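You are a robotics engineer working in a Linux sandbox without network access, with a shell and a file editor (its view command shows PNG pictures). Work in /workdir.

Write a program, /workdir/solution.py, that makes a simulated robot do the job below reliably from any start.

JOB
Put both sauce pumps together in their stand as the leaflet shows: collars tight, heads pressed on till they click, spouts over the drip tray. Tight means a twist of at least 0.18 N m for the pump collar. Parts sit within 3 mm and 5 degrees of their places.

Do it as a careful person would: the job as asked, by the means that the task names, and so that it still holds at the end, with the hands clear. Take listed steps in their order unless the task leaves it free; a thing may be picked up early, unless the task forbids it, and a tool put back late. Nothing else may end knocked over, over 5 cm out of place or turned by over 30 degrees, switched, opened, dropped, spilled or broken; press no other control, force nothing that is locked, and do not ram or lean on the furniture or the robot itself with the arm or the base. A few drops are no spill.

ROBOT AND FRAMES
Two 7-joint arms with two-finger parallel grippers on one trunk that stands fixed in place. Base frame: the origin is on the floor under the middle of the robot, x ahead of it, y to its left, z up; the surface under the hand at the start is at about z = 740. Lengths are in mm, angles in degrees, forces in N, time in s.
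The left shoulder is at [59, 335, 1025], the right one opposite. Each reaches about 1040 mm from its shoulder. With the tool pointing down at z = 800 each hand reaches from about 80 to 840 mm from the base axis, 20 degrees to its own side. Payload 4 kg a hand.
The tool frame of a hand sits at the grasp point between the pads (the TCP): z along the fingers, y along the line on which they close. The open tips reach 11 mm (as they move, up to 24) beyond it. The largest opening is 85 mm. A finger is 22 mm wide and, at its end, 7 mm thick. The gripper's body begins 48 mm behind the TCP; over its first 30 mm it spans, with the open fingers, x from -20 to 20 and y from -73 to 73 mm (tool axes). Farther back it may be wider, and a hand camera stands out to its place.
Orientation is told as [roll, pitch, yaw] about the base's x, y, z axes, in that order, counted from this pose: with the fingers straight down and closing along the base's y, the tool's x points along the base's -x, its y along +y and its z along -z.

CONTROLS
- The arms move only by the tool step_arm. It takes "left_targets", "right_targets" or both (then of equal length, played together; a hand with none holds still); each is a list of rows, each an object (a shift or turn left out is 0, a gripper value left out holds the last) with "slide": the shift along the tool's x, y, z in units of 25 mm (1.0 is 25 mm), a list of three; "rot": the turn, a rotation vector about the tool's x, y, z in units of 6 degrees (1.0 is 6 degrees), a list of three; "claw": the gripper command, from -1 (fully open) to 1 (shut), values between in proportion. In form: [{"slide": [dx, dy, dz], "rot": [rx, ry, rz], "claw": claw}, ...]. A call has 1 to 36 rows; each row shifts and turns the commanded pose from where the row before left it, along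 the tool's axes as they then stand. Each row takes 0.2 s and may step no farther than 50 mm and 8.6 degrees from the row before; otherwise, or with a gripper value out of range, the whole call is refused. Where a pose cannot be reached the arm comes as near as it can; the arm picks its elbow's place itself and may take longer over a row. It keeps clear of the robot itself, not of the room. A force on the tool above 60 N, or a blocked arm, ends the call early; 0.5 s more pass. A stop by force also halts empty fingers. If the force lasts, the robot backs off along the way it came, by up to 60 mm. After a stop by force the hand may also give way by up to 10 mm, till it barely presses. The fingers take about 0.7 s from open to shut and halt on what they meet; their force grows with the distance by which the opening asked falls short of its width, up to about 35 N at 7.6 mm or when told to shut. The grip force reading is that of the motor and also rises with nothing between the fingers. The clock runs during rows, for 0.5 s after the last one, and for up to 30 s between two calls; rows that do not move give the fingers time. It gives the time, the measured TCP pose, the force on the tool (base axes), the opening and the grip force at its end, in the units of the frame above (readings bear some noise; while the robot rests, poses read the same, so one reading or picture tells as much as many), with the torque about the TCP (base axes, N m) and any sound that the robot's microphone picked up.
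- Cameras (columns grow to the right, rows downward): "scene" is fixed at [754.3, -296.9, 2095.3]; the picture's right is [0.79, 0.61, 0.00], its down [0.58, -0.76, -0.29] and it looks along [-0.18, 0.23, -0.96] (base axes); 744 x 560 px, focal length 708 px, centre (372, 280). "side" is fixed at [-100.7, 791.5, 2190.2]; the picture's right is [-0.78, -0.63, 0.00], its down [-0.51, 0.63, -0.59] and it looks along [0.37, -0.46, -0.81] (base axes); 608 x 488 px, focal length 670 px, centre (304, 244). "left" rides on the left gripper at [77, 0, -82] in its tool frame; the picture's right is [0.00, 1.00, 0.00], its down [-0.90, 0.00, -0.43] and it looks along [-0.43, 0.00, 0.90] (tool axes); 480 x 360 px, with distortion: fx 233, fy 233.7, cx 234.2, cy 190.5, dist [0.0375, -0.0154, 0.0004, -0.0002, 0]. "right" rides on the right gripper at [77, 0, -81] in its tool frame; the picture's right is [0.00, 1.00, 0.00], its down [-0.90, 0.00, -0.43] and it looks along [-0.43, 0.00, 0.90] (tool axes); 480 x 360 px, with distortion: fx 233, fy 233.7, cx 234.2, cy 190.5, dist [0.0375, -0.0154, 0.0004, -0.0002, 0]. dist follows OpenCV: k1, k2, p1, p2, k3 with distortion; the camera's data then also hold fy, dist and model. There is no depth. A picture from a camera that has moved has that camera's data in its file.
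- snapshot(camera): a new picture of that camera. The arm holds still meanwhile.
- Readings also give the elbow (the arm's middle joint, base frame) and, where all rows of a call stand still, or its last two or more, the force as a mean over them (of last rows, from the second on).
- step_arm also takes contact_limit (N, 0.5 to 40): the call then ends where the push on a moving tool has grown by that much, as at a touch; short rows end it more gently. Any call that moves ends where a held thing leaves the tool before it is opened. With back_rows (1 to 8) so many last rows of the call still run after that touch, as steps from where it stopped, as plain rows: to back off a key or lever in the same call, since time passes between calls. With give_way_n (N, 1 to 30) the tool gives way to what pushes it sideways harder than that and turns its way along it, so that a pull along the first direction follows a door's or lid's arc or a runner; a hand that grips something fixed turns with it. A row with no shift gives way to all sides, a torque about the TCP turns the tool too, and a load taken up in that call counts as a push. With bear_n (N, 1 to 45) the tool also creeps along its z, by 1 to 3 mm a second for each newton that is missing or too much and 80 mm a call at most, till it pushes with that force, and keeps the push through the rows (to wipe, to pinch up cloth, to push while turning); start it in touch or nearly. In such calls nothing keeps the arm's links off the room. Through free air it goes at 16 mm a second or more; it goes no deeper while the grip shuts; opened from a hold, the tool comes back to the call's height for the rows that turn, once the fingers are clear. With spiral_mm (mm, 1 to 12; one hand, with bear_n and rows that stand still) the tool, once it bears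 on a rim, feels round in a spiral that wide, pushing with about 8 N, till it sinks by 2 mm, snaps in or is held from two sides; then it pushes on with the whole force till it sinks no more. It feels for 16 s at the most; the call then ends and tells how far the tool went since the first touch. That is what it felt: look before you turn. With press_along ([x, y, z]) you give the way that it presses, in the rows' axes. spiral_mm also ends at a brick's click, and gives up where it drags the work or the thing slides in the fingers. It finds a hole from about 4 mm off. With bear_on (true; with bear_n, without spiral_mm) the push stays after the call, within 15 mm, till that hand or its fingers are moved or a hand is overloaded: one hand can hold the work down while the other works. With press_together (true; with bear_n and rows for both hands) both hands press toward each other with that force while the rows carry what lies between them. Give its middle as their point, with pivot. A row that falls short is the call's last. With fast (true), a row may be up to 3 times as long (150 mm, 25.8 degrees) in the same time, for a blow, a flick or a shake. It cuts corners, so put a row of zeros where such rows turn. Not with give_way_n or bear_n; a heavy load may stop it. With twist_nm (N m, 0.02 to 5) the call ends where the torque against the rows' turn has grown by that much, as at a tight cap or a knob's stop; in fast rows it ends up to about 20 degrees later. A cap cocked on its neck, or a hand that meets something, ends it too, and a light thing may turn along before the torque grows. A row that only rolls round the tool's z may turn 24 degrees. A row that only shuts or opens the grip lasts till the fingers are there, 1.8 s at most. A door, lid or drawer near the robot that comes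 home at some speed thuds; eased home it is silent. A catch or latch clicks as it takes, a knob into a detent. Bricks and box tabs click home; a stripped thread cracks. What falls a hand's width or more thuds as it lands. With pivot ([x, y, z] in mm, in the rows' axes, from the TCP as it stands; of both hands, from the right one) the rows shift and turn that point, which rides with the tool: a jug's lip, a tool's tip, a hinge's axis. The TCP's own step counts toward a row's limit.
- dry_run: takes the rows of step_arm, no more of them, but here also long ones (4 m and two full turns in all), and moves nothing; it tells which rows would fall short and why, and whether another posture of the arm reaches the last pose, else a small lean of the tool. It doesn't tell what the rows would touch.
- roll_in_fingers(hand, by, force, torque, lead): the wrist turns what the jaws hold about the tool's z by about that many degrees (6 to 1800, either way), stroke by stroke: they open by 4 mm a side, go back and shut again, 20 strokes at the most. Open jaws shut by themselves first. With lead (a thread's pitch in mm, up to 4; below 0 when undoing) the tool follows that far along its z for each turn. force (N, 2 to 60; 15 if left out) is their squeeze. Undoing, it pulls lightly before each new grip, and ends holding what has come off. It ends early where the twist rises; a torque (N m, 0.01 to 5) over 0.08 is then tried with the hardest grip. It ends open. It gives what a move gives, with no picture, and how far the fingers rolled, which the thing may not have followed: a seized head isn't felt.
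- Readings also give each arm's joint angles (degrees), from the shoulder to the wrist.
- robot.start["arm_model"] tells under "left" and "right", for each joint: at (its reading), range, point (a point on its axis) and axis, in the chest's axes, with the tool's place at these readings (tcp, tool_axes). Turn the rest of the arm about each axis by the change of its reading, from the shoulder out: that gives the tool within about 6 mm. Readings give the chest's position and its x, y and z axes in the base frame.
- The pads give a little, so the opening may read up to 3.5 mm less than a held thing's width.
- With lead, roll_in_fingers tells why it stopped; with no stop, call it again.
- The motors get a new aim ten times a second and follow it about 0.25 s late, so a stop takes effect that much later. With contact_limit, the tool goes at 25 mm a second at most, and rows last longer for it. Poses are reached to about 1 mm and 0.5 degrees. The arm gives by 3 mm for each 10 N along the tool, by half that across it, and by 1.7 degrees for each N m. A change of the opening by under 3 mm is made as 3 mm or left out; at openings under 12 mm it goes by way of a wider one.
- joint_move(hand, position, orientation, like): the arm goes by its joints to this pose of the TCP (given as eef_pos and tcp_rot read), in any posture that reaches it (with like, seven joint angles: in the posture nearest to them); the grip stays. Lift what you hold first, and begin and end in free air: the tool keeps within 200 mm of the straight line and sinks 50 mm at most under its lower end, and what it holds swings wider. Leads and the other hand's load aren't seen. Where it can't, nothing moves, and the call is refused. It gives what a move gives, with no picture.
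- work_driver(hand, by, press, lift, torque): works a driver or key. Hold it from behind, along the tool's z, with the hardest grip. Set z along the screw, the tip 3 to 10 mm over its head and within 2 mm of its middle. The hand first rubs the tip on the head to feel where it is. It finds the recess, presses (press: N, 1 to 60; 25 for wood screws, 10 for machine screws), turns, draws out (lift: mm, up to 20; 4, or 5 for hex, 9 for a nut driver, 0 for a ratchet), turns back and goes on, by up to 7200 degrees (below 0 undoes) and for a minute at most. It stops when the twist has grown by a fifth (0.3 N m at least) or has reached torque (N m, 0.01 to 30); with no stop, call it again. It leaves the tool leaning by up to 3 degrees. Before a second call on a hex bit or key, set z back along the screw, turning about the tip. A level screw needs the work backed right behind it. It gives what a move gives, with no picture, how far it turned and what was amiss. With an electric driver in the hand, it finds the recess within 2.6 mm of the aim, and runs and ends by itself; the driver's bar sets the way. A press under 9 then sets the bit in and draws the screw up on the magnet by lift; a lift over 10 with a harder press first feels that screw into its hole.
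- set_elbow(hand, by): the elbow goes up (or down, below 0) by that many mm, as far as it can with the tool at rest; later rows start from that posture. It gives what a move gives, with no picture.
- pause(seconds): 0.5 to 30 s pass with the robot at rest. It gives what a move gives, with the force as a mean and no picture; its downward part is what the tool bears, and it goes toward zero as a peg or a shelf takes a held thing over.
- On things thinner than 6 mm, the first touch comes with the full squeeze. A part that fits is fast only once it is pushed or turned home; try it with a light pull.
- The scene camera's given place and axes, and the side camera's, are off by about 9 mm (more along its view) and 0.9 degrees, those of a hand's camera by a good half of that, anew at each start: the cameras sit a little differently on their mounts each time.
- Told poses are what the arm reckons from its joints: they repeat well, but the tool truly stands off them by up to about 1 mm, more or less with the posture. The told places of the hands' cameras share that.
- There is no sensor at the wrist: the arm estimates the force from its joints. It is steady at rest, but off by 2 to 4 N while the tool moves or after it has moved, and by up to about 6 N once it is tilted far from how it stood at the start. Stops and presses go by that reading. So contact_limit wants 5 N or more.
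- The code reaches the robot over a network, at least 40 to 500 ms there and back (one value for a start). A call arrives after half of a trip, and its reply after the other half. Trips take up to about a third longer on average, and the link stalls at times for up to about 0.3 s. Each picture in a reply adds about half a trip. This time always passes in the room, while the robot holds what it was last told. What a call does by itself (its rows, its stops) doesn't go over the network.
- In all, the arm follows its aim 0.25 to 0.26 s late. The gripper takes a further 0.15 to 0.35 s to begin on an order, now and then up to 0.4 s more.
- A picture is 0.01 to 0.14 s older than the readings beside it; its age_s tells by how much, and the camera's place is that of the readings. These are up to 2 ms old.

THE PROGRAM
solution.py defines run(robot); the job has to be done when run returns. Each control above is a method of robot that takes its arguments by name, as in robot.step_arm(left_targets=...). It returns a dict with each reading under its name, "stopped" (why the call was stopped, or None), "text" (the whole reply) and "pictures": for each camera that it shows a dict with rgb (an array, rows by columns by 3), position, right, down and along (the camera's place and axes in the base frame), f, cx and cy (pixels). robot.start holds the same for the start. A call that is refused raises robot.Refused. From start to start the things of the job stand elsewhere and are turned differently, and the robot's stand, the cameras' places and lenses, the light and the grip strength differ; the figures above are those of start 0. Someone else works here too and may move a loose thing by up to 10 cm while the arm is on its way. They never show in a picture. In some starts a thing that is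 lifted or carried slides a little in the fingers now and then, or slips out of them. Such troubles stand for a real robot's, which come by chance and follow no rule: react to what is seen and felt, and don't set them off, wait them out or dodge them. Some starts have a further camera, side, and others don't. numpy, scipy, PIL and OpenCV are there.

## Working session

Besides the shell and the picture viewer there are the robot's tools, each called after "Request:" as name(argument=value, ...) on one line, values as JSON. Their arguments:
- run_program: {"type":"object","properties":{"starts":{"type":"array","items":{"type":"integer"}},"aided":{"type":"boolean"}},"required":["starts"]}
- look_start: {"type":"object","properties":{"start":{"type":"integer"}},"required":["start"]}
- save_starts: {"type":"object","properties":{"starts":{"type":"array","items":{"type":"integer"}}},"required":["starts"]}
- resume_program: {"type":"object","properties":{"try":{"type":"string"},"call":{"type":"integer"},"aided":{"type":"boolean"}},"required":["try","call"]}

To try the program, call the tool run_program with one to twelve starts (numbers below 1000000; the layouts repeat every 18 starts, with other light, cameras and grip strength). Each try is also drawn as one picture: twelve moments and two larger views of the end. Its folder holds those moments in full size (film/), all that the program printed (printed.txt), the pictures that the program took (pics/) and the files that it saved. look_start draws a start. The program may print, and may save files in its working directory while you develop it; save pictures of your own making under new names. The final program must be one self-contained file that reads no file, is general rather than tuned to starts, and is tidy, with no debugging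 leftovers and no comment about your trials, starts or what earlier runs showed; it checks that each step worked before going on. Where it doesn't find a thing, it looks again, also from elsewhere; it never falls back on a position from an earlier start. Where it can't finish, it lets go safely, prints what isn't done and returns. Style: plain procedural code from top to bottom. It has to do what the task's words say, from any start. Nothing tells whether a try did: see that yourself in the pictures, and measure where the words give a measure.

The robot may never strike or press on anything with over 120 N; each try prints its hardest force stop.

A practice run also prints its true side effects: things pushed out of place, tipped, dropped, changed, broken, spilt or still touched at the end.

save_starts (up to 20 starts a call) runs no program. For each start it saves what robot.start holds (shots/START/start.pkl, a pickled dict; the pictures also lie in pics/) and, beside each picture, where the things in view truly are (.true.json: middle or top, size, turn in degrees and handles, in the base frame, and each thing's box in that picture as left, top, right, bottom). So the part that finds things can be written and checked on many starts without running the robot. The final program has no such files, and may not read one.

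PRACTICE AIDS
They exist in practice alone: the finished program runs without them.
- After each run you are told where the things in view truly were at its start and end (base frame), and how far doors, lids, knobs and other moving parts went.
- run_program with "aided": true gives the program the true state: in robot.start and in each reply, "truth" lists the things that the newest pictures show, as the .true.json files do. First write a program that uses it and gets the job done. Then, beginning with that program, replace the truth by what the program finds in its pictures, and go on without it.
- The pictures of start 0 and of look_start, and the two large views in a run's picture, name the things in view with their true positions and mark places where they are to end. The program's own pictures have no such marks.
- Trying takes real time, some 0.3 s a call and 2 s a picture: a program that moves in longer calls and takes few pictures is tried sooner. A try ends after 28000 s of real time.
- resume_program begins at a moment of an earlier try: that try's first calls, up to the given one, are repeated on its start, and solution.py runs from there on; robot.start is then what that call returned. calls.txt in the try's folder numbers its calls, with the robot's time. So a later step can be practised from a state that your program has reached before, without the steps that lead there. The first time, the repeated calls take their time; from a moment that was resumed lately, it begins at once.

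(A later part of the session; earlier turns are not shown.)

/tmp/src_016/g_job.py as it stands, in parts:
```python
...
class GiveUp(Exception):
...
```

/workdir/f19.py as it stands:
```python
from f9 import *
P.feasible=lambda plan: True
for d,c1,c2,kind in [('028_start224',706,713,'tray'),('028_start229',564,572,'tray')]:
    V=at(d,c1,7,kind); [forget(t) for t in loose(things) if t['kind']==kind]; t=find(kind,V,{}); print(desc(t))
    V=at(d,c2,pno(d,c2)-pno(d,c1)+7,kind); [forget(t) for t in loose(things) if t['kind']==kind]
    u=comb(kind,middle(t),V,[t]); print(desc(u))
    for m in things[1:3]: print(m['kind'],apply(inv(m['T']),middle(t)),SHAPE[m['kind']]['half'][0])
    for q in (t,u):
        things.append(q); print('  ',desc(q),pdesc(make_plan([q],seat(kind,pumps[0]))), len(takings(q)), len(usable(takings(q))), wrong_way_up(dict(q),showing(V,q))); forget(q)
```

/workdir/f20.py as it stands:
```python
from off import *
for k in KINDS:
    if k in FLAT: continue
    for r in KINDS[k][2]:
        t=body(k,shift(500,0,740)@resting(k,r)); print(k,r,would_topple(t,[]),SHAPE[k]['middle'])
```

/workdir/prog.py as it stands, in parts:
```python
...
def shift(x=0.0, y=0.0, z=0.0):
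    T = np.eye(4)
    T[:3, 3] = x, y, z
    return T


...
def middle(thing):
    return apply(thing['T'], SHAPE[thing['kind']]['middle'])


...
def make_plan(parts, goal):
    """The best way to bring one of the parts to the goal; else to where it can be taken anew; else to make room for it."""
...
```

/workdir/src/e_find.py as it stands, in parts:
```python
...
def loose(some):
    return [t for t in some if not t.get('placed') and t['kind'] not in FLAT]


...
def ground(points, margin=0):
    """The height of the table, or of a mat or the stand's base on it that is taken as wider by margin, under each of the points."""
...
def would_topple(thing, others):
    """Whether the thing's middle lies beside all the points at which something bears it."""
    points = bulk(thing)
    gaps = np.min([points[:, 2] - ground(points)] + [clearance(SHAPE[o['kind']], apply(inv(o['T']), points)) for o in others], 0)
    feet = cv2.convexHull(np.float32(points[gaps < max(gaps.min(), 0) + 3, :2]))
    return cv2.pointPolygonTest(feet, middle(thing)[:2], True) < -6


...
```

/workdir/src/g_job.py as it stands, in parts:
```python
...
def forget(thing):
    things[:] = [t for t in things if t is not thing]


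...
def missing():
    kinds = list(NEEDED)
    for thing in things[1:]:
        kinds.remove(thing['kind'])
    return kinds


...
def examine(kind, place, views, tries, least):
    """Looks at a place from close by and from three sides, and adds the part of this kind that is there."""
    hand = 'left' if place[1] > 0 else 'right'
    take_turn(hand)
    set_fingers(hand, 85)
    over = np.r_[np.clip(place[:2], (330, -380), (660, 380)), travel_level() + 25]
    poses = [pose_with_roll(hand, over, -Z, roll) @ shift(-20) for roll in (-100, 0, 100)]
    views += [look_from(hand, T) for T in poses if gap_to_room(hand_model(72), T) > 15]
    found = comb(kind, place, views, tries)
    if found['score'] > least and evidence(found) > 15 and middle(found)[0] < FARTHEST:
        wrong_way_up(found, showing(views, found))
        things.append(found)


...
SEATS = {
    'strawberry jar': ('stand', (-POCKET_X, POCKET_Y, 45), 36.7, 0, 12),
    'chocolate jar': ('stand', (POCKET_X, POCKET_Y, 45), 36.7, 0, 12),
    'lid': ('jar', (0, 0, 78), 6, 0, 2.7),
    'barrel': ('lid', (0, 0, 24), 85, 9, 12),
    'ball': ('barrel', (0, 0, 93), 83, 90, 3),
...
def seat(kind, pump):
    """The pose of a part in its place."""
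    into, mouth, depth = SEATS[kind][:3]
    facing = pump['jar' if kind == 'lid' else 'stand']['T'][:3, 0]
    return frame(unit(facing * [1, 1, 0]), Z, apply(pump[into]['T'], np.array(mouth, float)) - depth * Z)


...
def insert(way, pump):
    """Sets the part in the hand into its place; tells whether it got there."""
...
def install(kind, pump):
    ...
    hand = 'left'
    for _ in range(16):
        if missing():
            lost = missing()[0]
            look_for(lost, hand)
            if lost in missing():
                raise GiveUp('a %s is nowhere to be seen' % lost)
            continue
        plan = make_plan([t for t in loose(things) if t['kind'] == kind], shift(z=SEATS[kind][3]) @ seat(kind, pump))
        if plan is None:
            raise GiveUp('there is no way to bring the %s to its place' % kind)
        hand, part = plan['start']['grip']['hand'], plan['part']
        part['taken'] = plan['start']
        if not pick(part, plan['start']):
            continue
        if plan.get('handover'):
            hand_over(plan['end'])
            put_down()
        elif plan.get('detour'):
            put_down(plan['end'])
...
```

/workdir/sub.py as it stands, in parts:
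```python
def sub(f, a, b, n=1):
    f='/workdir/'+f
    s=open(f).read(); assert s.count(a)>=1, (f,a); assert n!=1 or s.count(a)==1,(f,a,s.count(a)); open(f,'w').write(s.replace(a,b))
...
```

```bash
cd /workdir && cat > /tmp/e1.py <<'EOF'
import sys; sys.path.insert(0,'/workdir')
from sub import *
f='src/e_find.py'
sub(f,'''    """Whether the thing's middle lies beside all the points at which something bears it."""''','''    """Whether the thing's middle lies beside all the points at which something bears it; a head's weight isn't in its middle."""''')
sub(f,'''max(gaps.min(), 0) + 3, :2]))
    return cv2.pointPolygonTest(feet, middle(thing)[:2], True) < -6''','''max(gaps.min(), 0) + 2.2, :2]))
    return thing['kind'] != 'head' and cv2.pointPolygonTest(feet, middle(thing)[:2], True) < -6''')
f='src/g_job.py'
sub(f,'''    hand = 'left'
    for _ in range(16):
        if missing():''','''    hand, stuck = 'left', 0
    for _ in range(16):
        if missing():''')
sub(f,'''        plan = make_plan([t for t in loose(things) if t['kind'] == kind], shift(z=SEATS[kind][3]) @ seat(kind, pump))
        if plan is None:
            raise GiveUp('there is no way to bring the %s to its place' % kind)
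''','''        parts = [t for t in loose(things) if t['kind'] == kind]
        plan = make_plan(parts, shift(z=SEATS[kind][3]) @ seat(kind, pump))
        if plan is None:
            stuck += 1
            if stuck > 2:
                raise GiveUp('there is no way to bring the %s to its place' % kind)
            forget(min(parts, key=lambda part: part['score']))
            continue
''')
EOF
python3 /tmp/e1.py; python3 f20.py | grep True; python3 f18.py; python3 f19.py; grep -h "comb\|search" runs/028*/trace.txt | grep -v "sc 0.[0-3]" | awk '{print}' | grep -v " tilt 0.0 .*ttilt 0" | cut -c1-170 | head -70
```

```text
tray [ 301.2  -339.72  759.56] yaw 26 tilt 0.0 sc 0.89
     tray [ 301.62 -338.89  762.66] yaw 26 tilt 9.4 sc 0.62 640 ev 170
     tray [ 301.46 -339.19  757.58] yaw 26 tilt 180.0 sc 0.76 703 ev 291
     tray [ 301.56 -339.35  757.58] yaw 26 tilt 180.0 sc 0.78 697 ev 299
     tray [ 301.6  -338.88  762.44] yaw 26 tilt 9.2 sc 0.62 643 ev 173
     tray [ 301.67 -339.03  762.79] yaw 26 tilt 10.5 sc 0.65 616 ev 182
tray [ 301.46 -339.19  757.58] yaw 26 tilt 180.0 sc 0.76
tray [ 352.11 -213.01  759.49] yaw 77 tilt 0.0 sc 0.78
     tray [ 353.34 -212.91  759.56] yaw 77 tilt 0.0 sc 0.74 593 ev 234
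     tray [ 354.15 -213.08  757.53] yaw 76 tilt 180.0 sc 0.78 596 ev 254
     tray [ 352.93 -212.94  761.37] yaw 77 tilt 169.6 sc 0.57 568 ev 125
     tray [ 353.71 -213.01  757.56] yaw 77 tilt 180.0 sc 0.77 596 ev 251
     tray [ 353.22 -213.    763.53] yaw -103 tilt 12.4 sc 0.66 635 ev 197
     tray [ 353.22 -213.    763.52] yaw -103 tilt 12.5 sc 0.66 634 ev 196
tray [ 354.15 -213.08  757.53] yaw 76 tilt 180.0 sc 0.78
tray [ 301.2  -339.72  759.56] yaw 26 tilt 0.0 sc 0.89
tray [ 301.46 -339.19  757.58] yaw 26 tilt 180.0 sc 0.76
left mat [-138.37 -535.     18.72] [164.  103.5   5. ]
right mat [-139.4   -44.92   18.81] [164.  103.5   5. ]
   tray [ 301.2  -339.72  759.56] yaw 26 tilt 0.0 sc 0.89 right price 20.4 tilt 15 w 41 ['detour', 'tray'] 4 4 False
   tray [ 301.46 -339.19  757.58] yaw 26 tilt 180.0 sc 0.76 right price 7.1 tilt 180 w 41 ['handover', 'tray'] 7 5 True
tray [ 352.11 -213.01  759.49] yaw 77 tilt 0.0 sc 0.78
tray [ 354.15 -213.08  757.53] yaw 76 tilt 180.0 sc 0.78
left mat [-157.82 -402.74   18.37] [164.  103.5   5. ]
right mat [-126.1    72.57   18.45] [164.  103.5   5. ]
   tray [ 352.11 -213.01  759.49] yaw 77 tilt 0.0 sc 0.78 right price 19.2 tilt 0 w 41 ['detour', 'tray'] 8 6 False
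   tray [ 354.15 -213.08  757.53] yaw 76 tilt 180.0 sc 0.78 right price 4.8 tilt 165 w 41 ['handover', 'tray'] 10 7 True
  62 p23   135.0 < search left mat [436.2 239.5 740.1] yaw -4 tilt 0.0 sc 0.80 
  62 p23   135.0 < search right mat [ 439.9 -244.7  739.9] yaw -0 tilt 0.1 sc 0.74 
  62 p23   135.0 < search collar [347.9 128.7 760. ] yaw -0 tilt 22.2 sc 0.98 | err [-0.1 -0.3 -0. ] tyaw 100.0 ttilt 21 
 184 p57   368.6   < search barrel [378.6 129.4 759.5] yaw 4 tilt 95.9 sc 0.88 | err [-0.4  0.4  0.5] tyaw 164.0 ttilt 96 cpu 3
 192 p60   389.6   < comb barrel [379.3 129.1 760.7] yaw 3 tilt 97.1 sc 0.87 | err [0.3 0.1 1.7] tyaw 164.0 ttilt 96 edges 643 at [379.1 122.1 758.7] cpu 4
 485 p136 1068.3   < search head [382.  198.6 761.5] yaw -71 tilt 76.9 sc 0.86 | err [ 0.  -0.4  0.5] tyaw -73.0 ttilt 77 cpu 4
 492 p139 1089.3   < comb head [382.  198.8 761.7] yaw -72 tilt 77.5 sc 0.83 | err [-0.  -0.2  0.7] tyaw -73.0 ttilt 77 edges 685 at [394.4 211.1 763.5] cpu 6
  65 p23   124.9 < search left mat [422.7 249.6 739.8] yaw -1 tilt 0.1 sc 0.81 
  65 p23   124.9 < search right mat [ 440.4 -244.4  739.7] yaw 0 tilt 0.2 sc 0.75 
  65 p23   124.9 < search collar [412.5 134.9 760.7] yaw 1 tilt 22.2 sc 1.03 | err [-0.5  0.9  0.7] tyaw 21.0 ttilt 22 
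 186 p59   345.2   < search lid [586.2  21.4 754.2] yaw 90 tilt 0.0 sc 0.97 | err [0.2 1.4 1.2] tyaw 90.0 ttilt 2 cpu 2
 194 p62   364.2   < comb lid [586.6  21.3 754.2] yaw 90 tilt 0.0 sc 0.90 | err [0.6 1.3 1.2] tyaw 90.0 ttilt 2 edges 996 at [586.2  21.4 748.6] cpu 5
 260 p81   466.9   < search barrel [ 513.  -229.9  763.3] yaw -151 tilt 86.4 sc 0.84 | err [0.  0.1 0.3] tyaw -143.0 ttilt 87 cpu 2
 269 p84   488.6   < comb barrel [ 513.3 -230.1  764. ] yaw -151 tilt 87.0 sc 0.85 | err [ 0.3 -0.1  1. ] tyaw -143.0 ttilt 87 edges 684 at [ 509.5 -223.5  763.8] cpu 4
 339 p104  627.8   < comb ball [465.5  45.  836.3] yaw -1 tilt 179.6 sc 0.97 | err [-0.5  1.   0.3] tyaw -176.0 ttilt 15 edges 85 at [444.5  54.7 755.3] 
  65 p23   134.0 < search left mat [440.2 195.1 739.8] yaw -0 tilt 0.1 sc 0.73 
  65 p23   134.0 < search right mat [ 440.5 -294.6  739.7] yaw 0 tilt 0.1 sc 0.79 
  93 p32   213.0   < search strawberry jar [473.8  96.6 787.1] yaw 17 tilt 94.2 sc 0.80 | err [-0.2 -0.4 -0.9] tyaw -163.0 ttilt 85 cpu 5
 101 p35   235.8   < comb strawberry jar [474.1  96.7 787.3] yaw -163 tilt 86.0 sc 0.90 | err [ 0.1 -0.3 -0.7] tyaw -163.0 ttilt 85 edges 616 at [472.2 101.8 787.5] cpu 6
 225 p67   462.3   < search barrel [488.6 -13.2 801.4] yaw 1 tilt 18.3 sc 0.66 | err [ 0.6 -0.2  0.4] tyaw 0.0 ttilt 20 
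 236 p70   489.7   < comb barrel [488.6 -13.4 801.4] yaw 25 tilt 18.9 sc 0.67 | err [ 0.6 -0.4  0.4] tyaw 0.0 ttilt 20 edges 406 at [489.8 -15.2 808.4] cpu 5
 284 p84   582.0   < search barrel [327.9 -62.9 753.4] yaw 13 tilt 86.8 sc 0.73 | err [-0.1 -0.9  0.4] tyaw -167.0 ttilt 87 
 292 p87   602.8   < comb barrel [327.9 -61.9 753.6] yaw 12 tilt 85.0 sc 0.76 | err [-0.1  0.1  0.6] tyaw -167.0 ttilt 87 edges 693 at [329.5 -70.  753.8] cpu 4
 450 p133  880.8   < search collar [409.  166.7 763.3] yaw -0 tilt 180.0 sc 0.81 | err [0.  0.7 0.3] tyaw 102.0 ttilt 180 
 458 p136  899.4   < comb collar [408.9 166.4 763.3] yaw 0 tilt 180.0 sc 0.75 | err [-0.1  0.4  0.3] tyaw 102.0 ttilt 180 edges 381 at [409.  166.7 763.3] cpu 2
 574 p161 1248.0   < search head [560.1 195.9 761.5] yaw -80 tilt 174.7 sc 0.86 | err [ 0.1 -0.1  0.5] tyaw -80.0 ttilt 174 cpu 5
 582 p164 1269.7   < comb head [559.8 196.1 760.9] yaw -80 tilt 173.6 sc 0.87 | err [-0.2  0.1 -0.1] tyaw -80.0 ttilt 174 edges 691 at [542.6 192.8 761. ] cpu 5
 713 p194 1526.1   < comb tray [ 301.8 -339.4  760.9] yaw -154 tilt 169.5 sc 0.89 | err [ 0.8 -0.4  1.9] tyaw 26.0 ttilt 0 edges 617 at [ 301.2 -339.7  758.6] cpu 3
  63 p23   140.4 < search left mat [489.4 195.6 738.9] yaw -0 tilt 0.1 sc 0.72 
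  63 p23   140.4 < search right mat [ 490.2 -294.7  739.8] yaw -0 tilt 0.1 sc 0.71 
  63 p23   140.4 < search strawberry jar [683.3 176.3 784.6] yaw -5 tilt 13.5 sc 0.73 | err [ 0.3 -0.7  0.6] tyaw 175.0 ttilt 14 cpu 5
  63 p23   140.4 < search lid [594.8 335.6 753.9] yaw 66 tilt 2.6 sc 0.89 | err [ 0.8  0.6 -0.1] tyaw -114.0 ttilt 3 
  63 p23   140.4 < search head [435.7 291.6 760.7] yaw -169 tilt 5.8 sc 0.84 | err [-0.3  0.6  0.7] tyaw -169.0 ttilt 7 
  63 p23   140.4 < search collar [507.8 318.6 758.6] yaw 0 tilt 16.6 sc 0.83 | err [ 0.8  0.6 -0.4] tyaw -176.0 ttilt 16 
 114 p37   261.1   < search chocolate jar [ 550.3 -347.1  784.9] yaw -149 tilt 78.1 sc 0.56 | err [ 4.3 -0.1 -8.1] tyaw 19.0 ttilt 59 cpu 8
 123 p40   291.4   < comb chocolate jar [ 546.6 -346.6  792.8] yaw -162 tilt 59.9 sc 0.87 | err [ 0.6  0.4 -0.2] tyaw 19.0 ttilt 59 edges 823 at [ 555.4 -345.4  783.7] cp
  63 p23   127.5 < search left mat [443.  234.8 739.7] yaw -3 tilt 0.1 sc 0.78 
  63 p23   127.5 < search right mat [ 453.4 -229.9  739.3] yaw -5 tilt 0.1 sc 0.73 
  63 p23   127.5 < search strawberry jar [636.2 296.  784.6] yaw 4 tilt 15.2 sc 0.87 | err [ 0.2 -0.  -0.4] tyaw -176.0 ttilt 16 
  63 p23   127.5 < search tray [ 266.2 -313.6  755.3] yaw 108 tilt 18.5 sc 0.98 | err [ 0.2 -0.6 -0.7] tyaw 108.0 ttilt 21 
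  63 p23   127.5 < search head [ 407.9 -307.4  760.3] yaw 5 tilt 6.8 sc 1.00 | err [-0.1 -0.4  0.3] tyaw 5.0 ttilt 7 
  63 p23   127.5 < search head [309.  298.4 760.8] yaw -106 tilt 5.3 sc 0.98 | err [-0.   0.4  0.8] tyaw -106.0 ttilt 7 
  91 p32   200.3   < search strawberry jar [480.   37.6 789.1] yaw 68 tilt 89.3 sc 0.63 | err [ 0.   0.6 -2.9] tyaw -111.0 ttilt 90 cpu 4
  99 p35   221.7   < comb strawberry jar [480.2  37.3 791.5] yaw 70 tilt 91.0 sc 0.60 | err [ 0.2  0.3 -0.5] tyaw -111.0 ttilt 90 edges 546 at [474.9  39.5 789. ] cpu 5
 120 p43   275.2   < search strawberry jar [479.7  37.5 791.2] yaw 68 tilt 89.1 sc 0.66 | err [-0.3  0.5 -0.8] tyaw -111.0 ttilt 90 cpu 5
 128 p46   297.9   < comb strawberry jar [480.   37.5 792.3] yaw -111 tilt 90.0 sc 0.93 | err [0.  0.5 0.3] tyaw -111.0 ttilt 90 edges 581 at [474.6  39.4 791.2] cpu 5
 255 p77   534.8   < search chocolate jar [ 500.9 -130.6  802.2] yaw -15 tilt 126.4 sc 0.88 | err [-0.1  0.4 -0.8] tyaw -15.0 ttilt 53 cpu 7
 266 p80   566.4   < comb chocolate jar [ 500.8 -130.9  802.9] yaw 165 tilt 52.7 sc 0.74 | err [-0.2  0.1 -0.1] tyaw -15.0 ttilt 53 edges 900 at [ 502.  -126.4  805.4] cp
 308 p97   656.6   < search head [308.8 298.4 760.9] yaw -106 tilt 5.1 sc 0.91 | err [-0.2  0.4  0.9] tyaw -106.0 ttilt 7 cpu 3
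 315 p100  677.7   < comb head [309.  298.5 760.4] yaw -106 tilt 6.4 sc 1.04 | err [-0.   0.5  0.4] tyaw -106.0 ttilt 7 edges 522 at [325.5 293.7 764.5] cpu 6
 404 p129  842.5   < search head [372.3 119.8 757.3] yaw 87 tilt 16.9 sc 0.47 | err [  63.3 -178.2   -2.7] tyaw -106.0 ttilt 7 cpu 3
 429 p139  900.5   < search head [309.2 298.2 760.6] yaw -106 tilt 5.9 sc 0.94 | err [0.2 0.2 0.6] tyaw -106.0 ttilt 7 cpu 4
 436 p142  921.7   < comb head [309.1 298.5 760.4] yaw -106 tilt 6.5 sc 1.03 | err [0.1 0.5 0.4] tyaw -106.0 ttilt 7 edges 530 at [325.8 293.4 764.5] cpu 6
 560 p178 1145.9   < search ball [500.3 -66.8 755.3] yaw 0 tilt 0.1 sc 0.79 | err [0.3 0.2 0.3] tyaw -65.0 ttilt 152 
 603 p195 1232.8   < search head [308.9 298.4 760.7] yaw -106 tilt 5.3 sc 0.91 | err [-0.1  0.4  0.7] tyaw -106.0 ttilt 7 cpu 4
 610 p198 1254.6   < comb head [308.9 298.4 760.4] yaw -106 tilt 6.5 sc 1.03 | err [-0.1  0.4  0.4] tyaw -106.0 ttilt 7 edges 524 at [325.5 293.7 764.4] cpu 7
  64 p23   125.8 < search left mat [439.6 245.3 740. ] yaw 0 tilt 0.1 sc 0.78 
  64 p23   125.8 < search right mat [ 440.7 -244.3  739.6] yaw 0 tilt 0.1 sc 0.77 
  64 p23   125.8 < search head [281.4 295.8 760.9] yaw -90 tilt 5.8 sc 0.91 | err [-0.6 -0.2  0.9] tyaw -90.0 ttilt 7 
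 234 p73   425.7   < search barrel [ 415.3 -185.8  763.5] yaw -151 tilt 87.7 sc 0.86 | err [0.3 0.2 0.5] tyaw -151.0 ttilt 87 cpu 2
 242 p76   445.8   < comb barrel [ 415.4 -186.   764.3] yaw -151 tilt 85.2 sc 0.85 | err [ 0.4 -0.   1.3] tyaw -151.0 ttilt 87 edges 562 at [ 411.8 -179.5  763.8] cpu 4
 293 p90   535.5   < search barrel [ 397.6 -108.4  763.5] yaw -179 tilt 86.9 sc 0.90 | err [ 0.6 -0.4  0.5] tyaw -180.0 ttilt 87 cpu 2
 302 p93   557.0   < comb barrel [ 397.6 -108.2  763.7] yaw -179 tilt 85.8 sc 0.94 | err [ 0.6 -0.2  0.7] tyaw -180.0 ttilt 87 edges 601 at [ 397.5 -101.2  763.9] cpu 5
 366 p111  704.7   < search ball [ 468.2 -214.9  757. ] yaw 0 tilt 0.1 sc 1.17 | err [ 0.2  0.1 -0. ] tyaw -78.0 ttilt 3 
 414 p125  782.4   < search ball [352.3 196.  757. ] yaw 0 tilt 0.0 sc 0.94 | err [ 0.3  0.  -0. ] tyaw -138.0 ttilt 1 
 556 p165 1072.4   < comb {'score': 0, 'edges': 0} edges 0 at [ 280. -315.  745.] 
 565 p168 1093.7   < comb collar [361.7 -15.5 765.6] yaw 22 tilt 11.9 sc 0.78 | err [-0.3  0.5  0.6] tyaw 112.0 ttilt 12 edges 400 at [365. -35. 745.] cpu 5
  59 p23   125.5 < search left mat [439.5 245.4 739.5] yaw 0 tilt 0.0 sc 0.84 
  59 p23   125.5 < search right mat [ 440.1 -244.1  740. ] yaw 0 tilt 0.1 sc 0.76 
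  59 p23   125.5 < search lid [556.8 369.  758. ] yaw 90 tilt 14.4 sc 0.76 | err [-1.2  0.   0. ] tyaw 90.0 ttilt 15 cpu 4
```

```bash
cd /workdir && cat t10.py par.sh
```

```text
from off import *
C=pickle.load(open('cal.pkl','rb')); BB=pickle.load(open('bodies.pkl','rb'))
def dist(a,b):
    return norm(middle(a)-middle(b)), angle(a['T'][:3,2],b['T'][:3,2])*(a['kind']!='ball')
for s in map(int,sys.argv[1:]):
    mount.clear(); bias.update({h:np.eye(4) for h in HANDS}); things.clear(); backdrop.clear()
    V,tr=load_run(rundir(s)); balance_white(V[0]); balance_white(V[10]); t0=time.time(); txt=''
    B=[truth_body(t) for t in tr]
    G=guesses('stand',(0,0),paint_volume(V[:1],'pale',10),12)
    R=[spot(body('stand',on_table(g['T'])),V[0]) for g in G[:8]]; sup,T=max(R,key=lambda r:r[0])
    eye=camera(V[0])[:3,3]; st=body('stand',on_table(shift(*(T[:3,3]-eye)*(TABLE-T[2,3])/(T[2,3]-eye[2]))@T))
    SV=V[0:4]+V[10:14]; s0=[]
    for v in SV:
        u,T=spot(st,v); s0.append(u); v['own']=inv(camera(v))@st['T']@inv(T)@camera(v)
    calibrate(SV,st); st['T']=on_table(st['T']); st['placed']=True; things.append(st)
    for v in V[4:10]+V[14:]: v['tool']=bias[v['hand']]@v['tool']
    for v in V: v.pop('paints',0)
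    VV=V[0:1]+V[4:11]+V[14:20]
    map_room(VV); vol={}
    for kind in missing(): things.append(find(kind,VV,vol))
    for f in things[1:]:
        k=f['kind']; b=[b for b in B if b['kind']==k]
        if b:
            q=min(b,key=lambda q:norm(middle(q)-middle(f)))['truth']; d=norm(apply(f['T'],np.array(MID[k]))-q['centre']),abs(angle(f['T'][:3,2],Z)-q['tilt'])*(k!='ball')
        else: d=(0,0)
        txt+=f" {k[:3]}{f['score']*100:.0f}/{f['edges']}"+(f"!!({d[0]:.0f},{d[1]:.0f})" if d[0]>2.5 or d[1]>5 else '')
    print(s,txt,'MISSING' if missing() else '',missing() or '',round(time.time()-t0),flush=True)
export OMP_NUM_THREADS=1 OPENBLAS_NUM_THREADS=1; python -c "import off"; python $1 $(seq 36 44) > /tmp/o1 2>&1 & sleep 2; python $1 $(seq 45 53) > /tmp/o2 2>&1; wait; cat /tmp/o1 /tmp/o2
```

```bash
cd /workdir && sed -i "s/txt+=f\" {k\[:3\]}{f\['score'\]\*100:.0f}\/{f\['edges'\]}\"+/txt+=f\" {k[:3]}{f['score']*100:.0f}\"+('T%.0f'%angle(f['T'][:3,2],Z) if k not in FLAT and would_topple(f,neighbours(f,150)) else '')+/" t10.py && grep -n "txt+=" t10.py && time ./par.sh t10.py
```

```text
26:        txt+=f" {k[:3]}{f['score']*100:.0f}"+('T%.0f'%angle(f['T'][:3,2],Z) if k not in FLAT and would_topple(f,neighbours(f,150)) else '')+(f"!!({d[0]:.0f},{d[1]:.0f})" if d[0]>2.5 or d[1]>5 else '')
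36  lef72 rig59 str84 cho70 tra80 lid92 lid82 hea88 hea85 col87 col87 bar80 bar74 plu75 plu62 bal97 bal92   28
37  lef83 rig76 str93 cho79 tra96 lid98 lid98 hea101 hea99 col106 col105 bar85 bar91 plu80 plu73 bal113 bal109   24
38  lef77 rig73 str90 cho85 tra96 lid101 lid97 hea99 hea96 col103 col99 bar92 bar88 plu79 plu77 bal113 bal110   21
39  lef79 rig81 str91 cho87 tra88 lid97 lid96 hea104 hea98 col108 col105 bar89 bar89 plu82 plu75 bal114 bal104   17
40  lef78 rig81 str88 cho85 tra87 lid98 lid97 hea106 hea102 col106 col102 bar94 bar83 plu80 plu75 bal117 bal111   19
41  lef85 rig76 str94 cho84 tra102 lid100 lid92 hea96 hea95 col108 col105 bar87 bar86 plu87 plu80 bal114 bal109   17
42  lef81 rig80 str90 cho82 tra94 lid100 lid94 hea104 hea98 col107 col97 bar89 bar89 plu80 plu81 bal120 bal103   19
43  lef78 rig69 str90 cho72 tra86 lid104 lid93 hea99 hea96 col103 col95 bar86 bar85 plu78 plu76 bal108 bal93   24
44  lef81 rig77 str84 cho68 tra82 lid95 lid94 hea93 hea94 col106 col96 bar87 bar81 plu69 plu67 bal105 bal103   21
45  lef74 rig77 str82 cho76 tra82 lid96 lid91 hea99 hea98 col103 col90 bar85 bar84 plu77 plu69 bal116 bal97   22
46  lef73 rig82 str85 cho87 tra76T19 lid100 lid97 hea101 hea93 col109 col97 bar87 bar84 plu78 plu77 bal114 bal112   22
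47  lef83 rig80 str92 cho82 tra93 lid101 lid97 hea104 hea91 col109 col103 bar95 bar93 plu85 plu79 bal112 bal111   19
48  lef87 rig79 str95 cho76 tra92 lid101 lid78 hea92 hea92 col110 col105 bar92 bar86 plu82 plu75 bal116 bal107   21
49  lef79 rig72 str83 cho82 tra100 lid92 lid87 hea86 hea83 col101 col88 bar80 bar78 plu74 plu63 bal102 bal99   24
50  lef70 rig84 str91 cho83 tra80 lid102 lid96 hea101 hea100 col104 col100 bar99 bar90 plu83 plu73 bal108 bal106   19
51  lef77 rig77 str90 cho75 tra78 lid95 lid86 hea97 hea91 col102 col94 bar88 bar84 plu77 plu69 bal111 bal94   24
52  lef84 rig78 str87 cho85 tra88 lid99 lid95 hea99 hea86 col106 col103 bar88 bar81 plu80 plu75 bal109 bal88   21
53  lef73 rig75 str87 cho87 tra85 lid97 lid93 hea101 hea90 col106 col89 bar91 bar81 plu74 plu72 bal110 bal100   21
real	3m28.587s
user	6m40.201s
sys	0m3.051s
```

```bash
cd /workdir && python3 - <<'EOF'
from sub import *
sub('src/e_find.py',"gaps = np.min([points[:, 2] - ground(points)] +","gaps = np.min([points[:, 2] - ground(points, 4)] +")
EOF
cat exp2.py; cat build.sh
```

```text
_assemble = assemble
def assemble():
    rng = _S['rng']; moved = []
    flip_tray = rng.random() < 0.6
    for kind, rest in (('collar', None), ('tray', None if flip_tray else (90, 0)), ('chocolate jar', None if rng.random() < 0.3 else (0, 90)), ('strawberry jar', (90, 0)), ('collar', (90, 0))):
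        part = [t for t in loose(things) if t['kind'] == kind and not t.get('done')][0]
        part['done'] = True
        if rest is None:
            T0 = part['T']
            part['T'] = part['T'] @ shift(z=SHAPE[kind]['bulk'][:, 2].max()) @ turn(X, 180)
            plans = handovers(part, takings(part), None)
        else:
            T0 = part['T']; starts = takings(part); takes = usable(starts); plans = []
            for pose in itertools.islice(free_places(part, rest, 30), 80):
                plans += joined(part, starts, holds(part, pose, takes), 1)[:1]
        plan = next((p for p in sorted(plans, key=lambda p: p['price']) if feasible(p)), None)
        tr('plan', kind, rest, _plan(plan), out=True)
        if not plan: part['T'] = T0; continue
        part['taken'] = plan['start']
        if not pick(part, plan['start']): break
        if rest is None:
            hand_over(plan['end']); put_down()
        else:
            put_down(plan['end'])
        moved.append(part)
    for part in moved:
        forget(part); dropped.append(part['kind'])
    _S['fakes'] = ['strawberry jar', 'ball']
    _assemble()
_ins = insert
def insert(way, pump):
    if held['part']['kind'] in _S['fakes']:
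        _S['fakes'].remove(held['part']['kind'])
        st = things[0]['T']; D = st @ turn(Z, _S['rng'].uniform(0, 360)); D = D @ shift(_S['rng'].uniform(20, 70)) @ inv(D) @ st @ turn(Z, 4) @ inv(st)
        for t in things:
            if t.get('placed'): t['T'] = D @ t['T']
        tr('FAKE stand move', _d(things[0]), out=True)
        way = dict(way, loaded=shift(*(D @ st - st)[:3, 3]) @ way['loaded'])
    return _ins(way, pump)
cd /workdir && cat src/*.py dev.py > solution.py && python -m py_compile solution.py && python -m pyflakes solution.py 2>/dev/null | head
```

```bash
cd /workdir
mv force.json force.off; rm -f resume.json; ./build.sh
```

```text
(no output)
```

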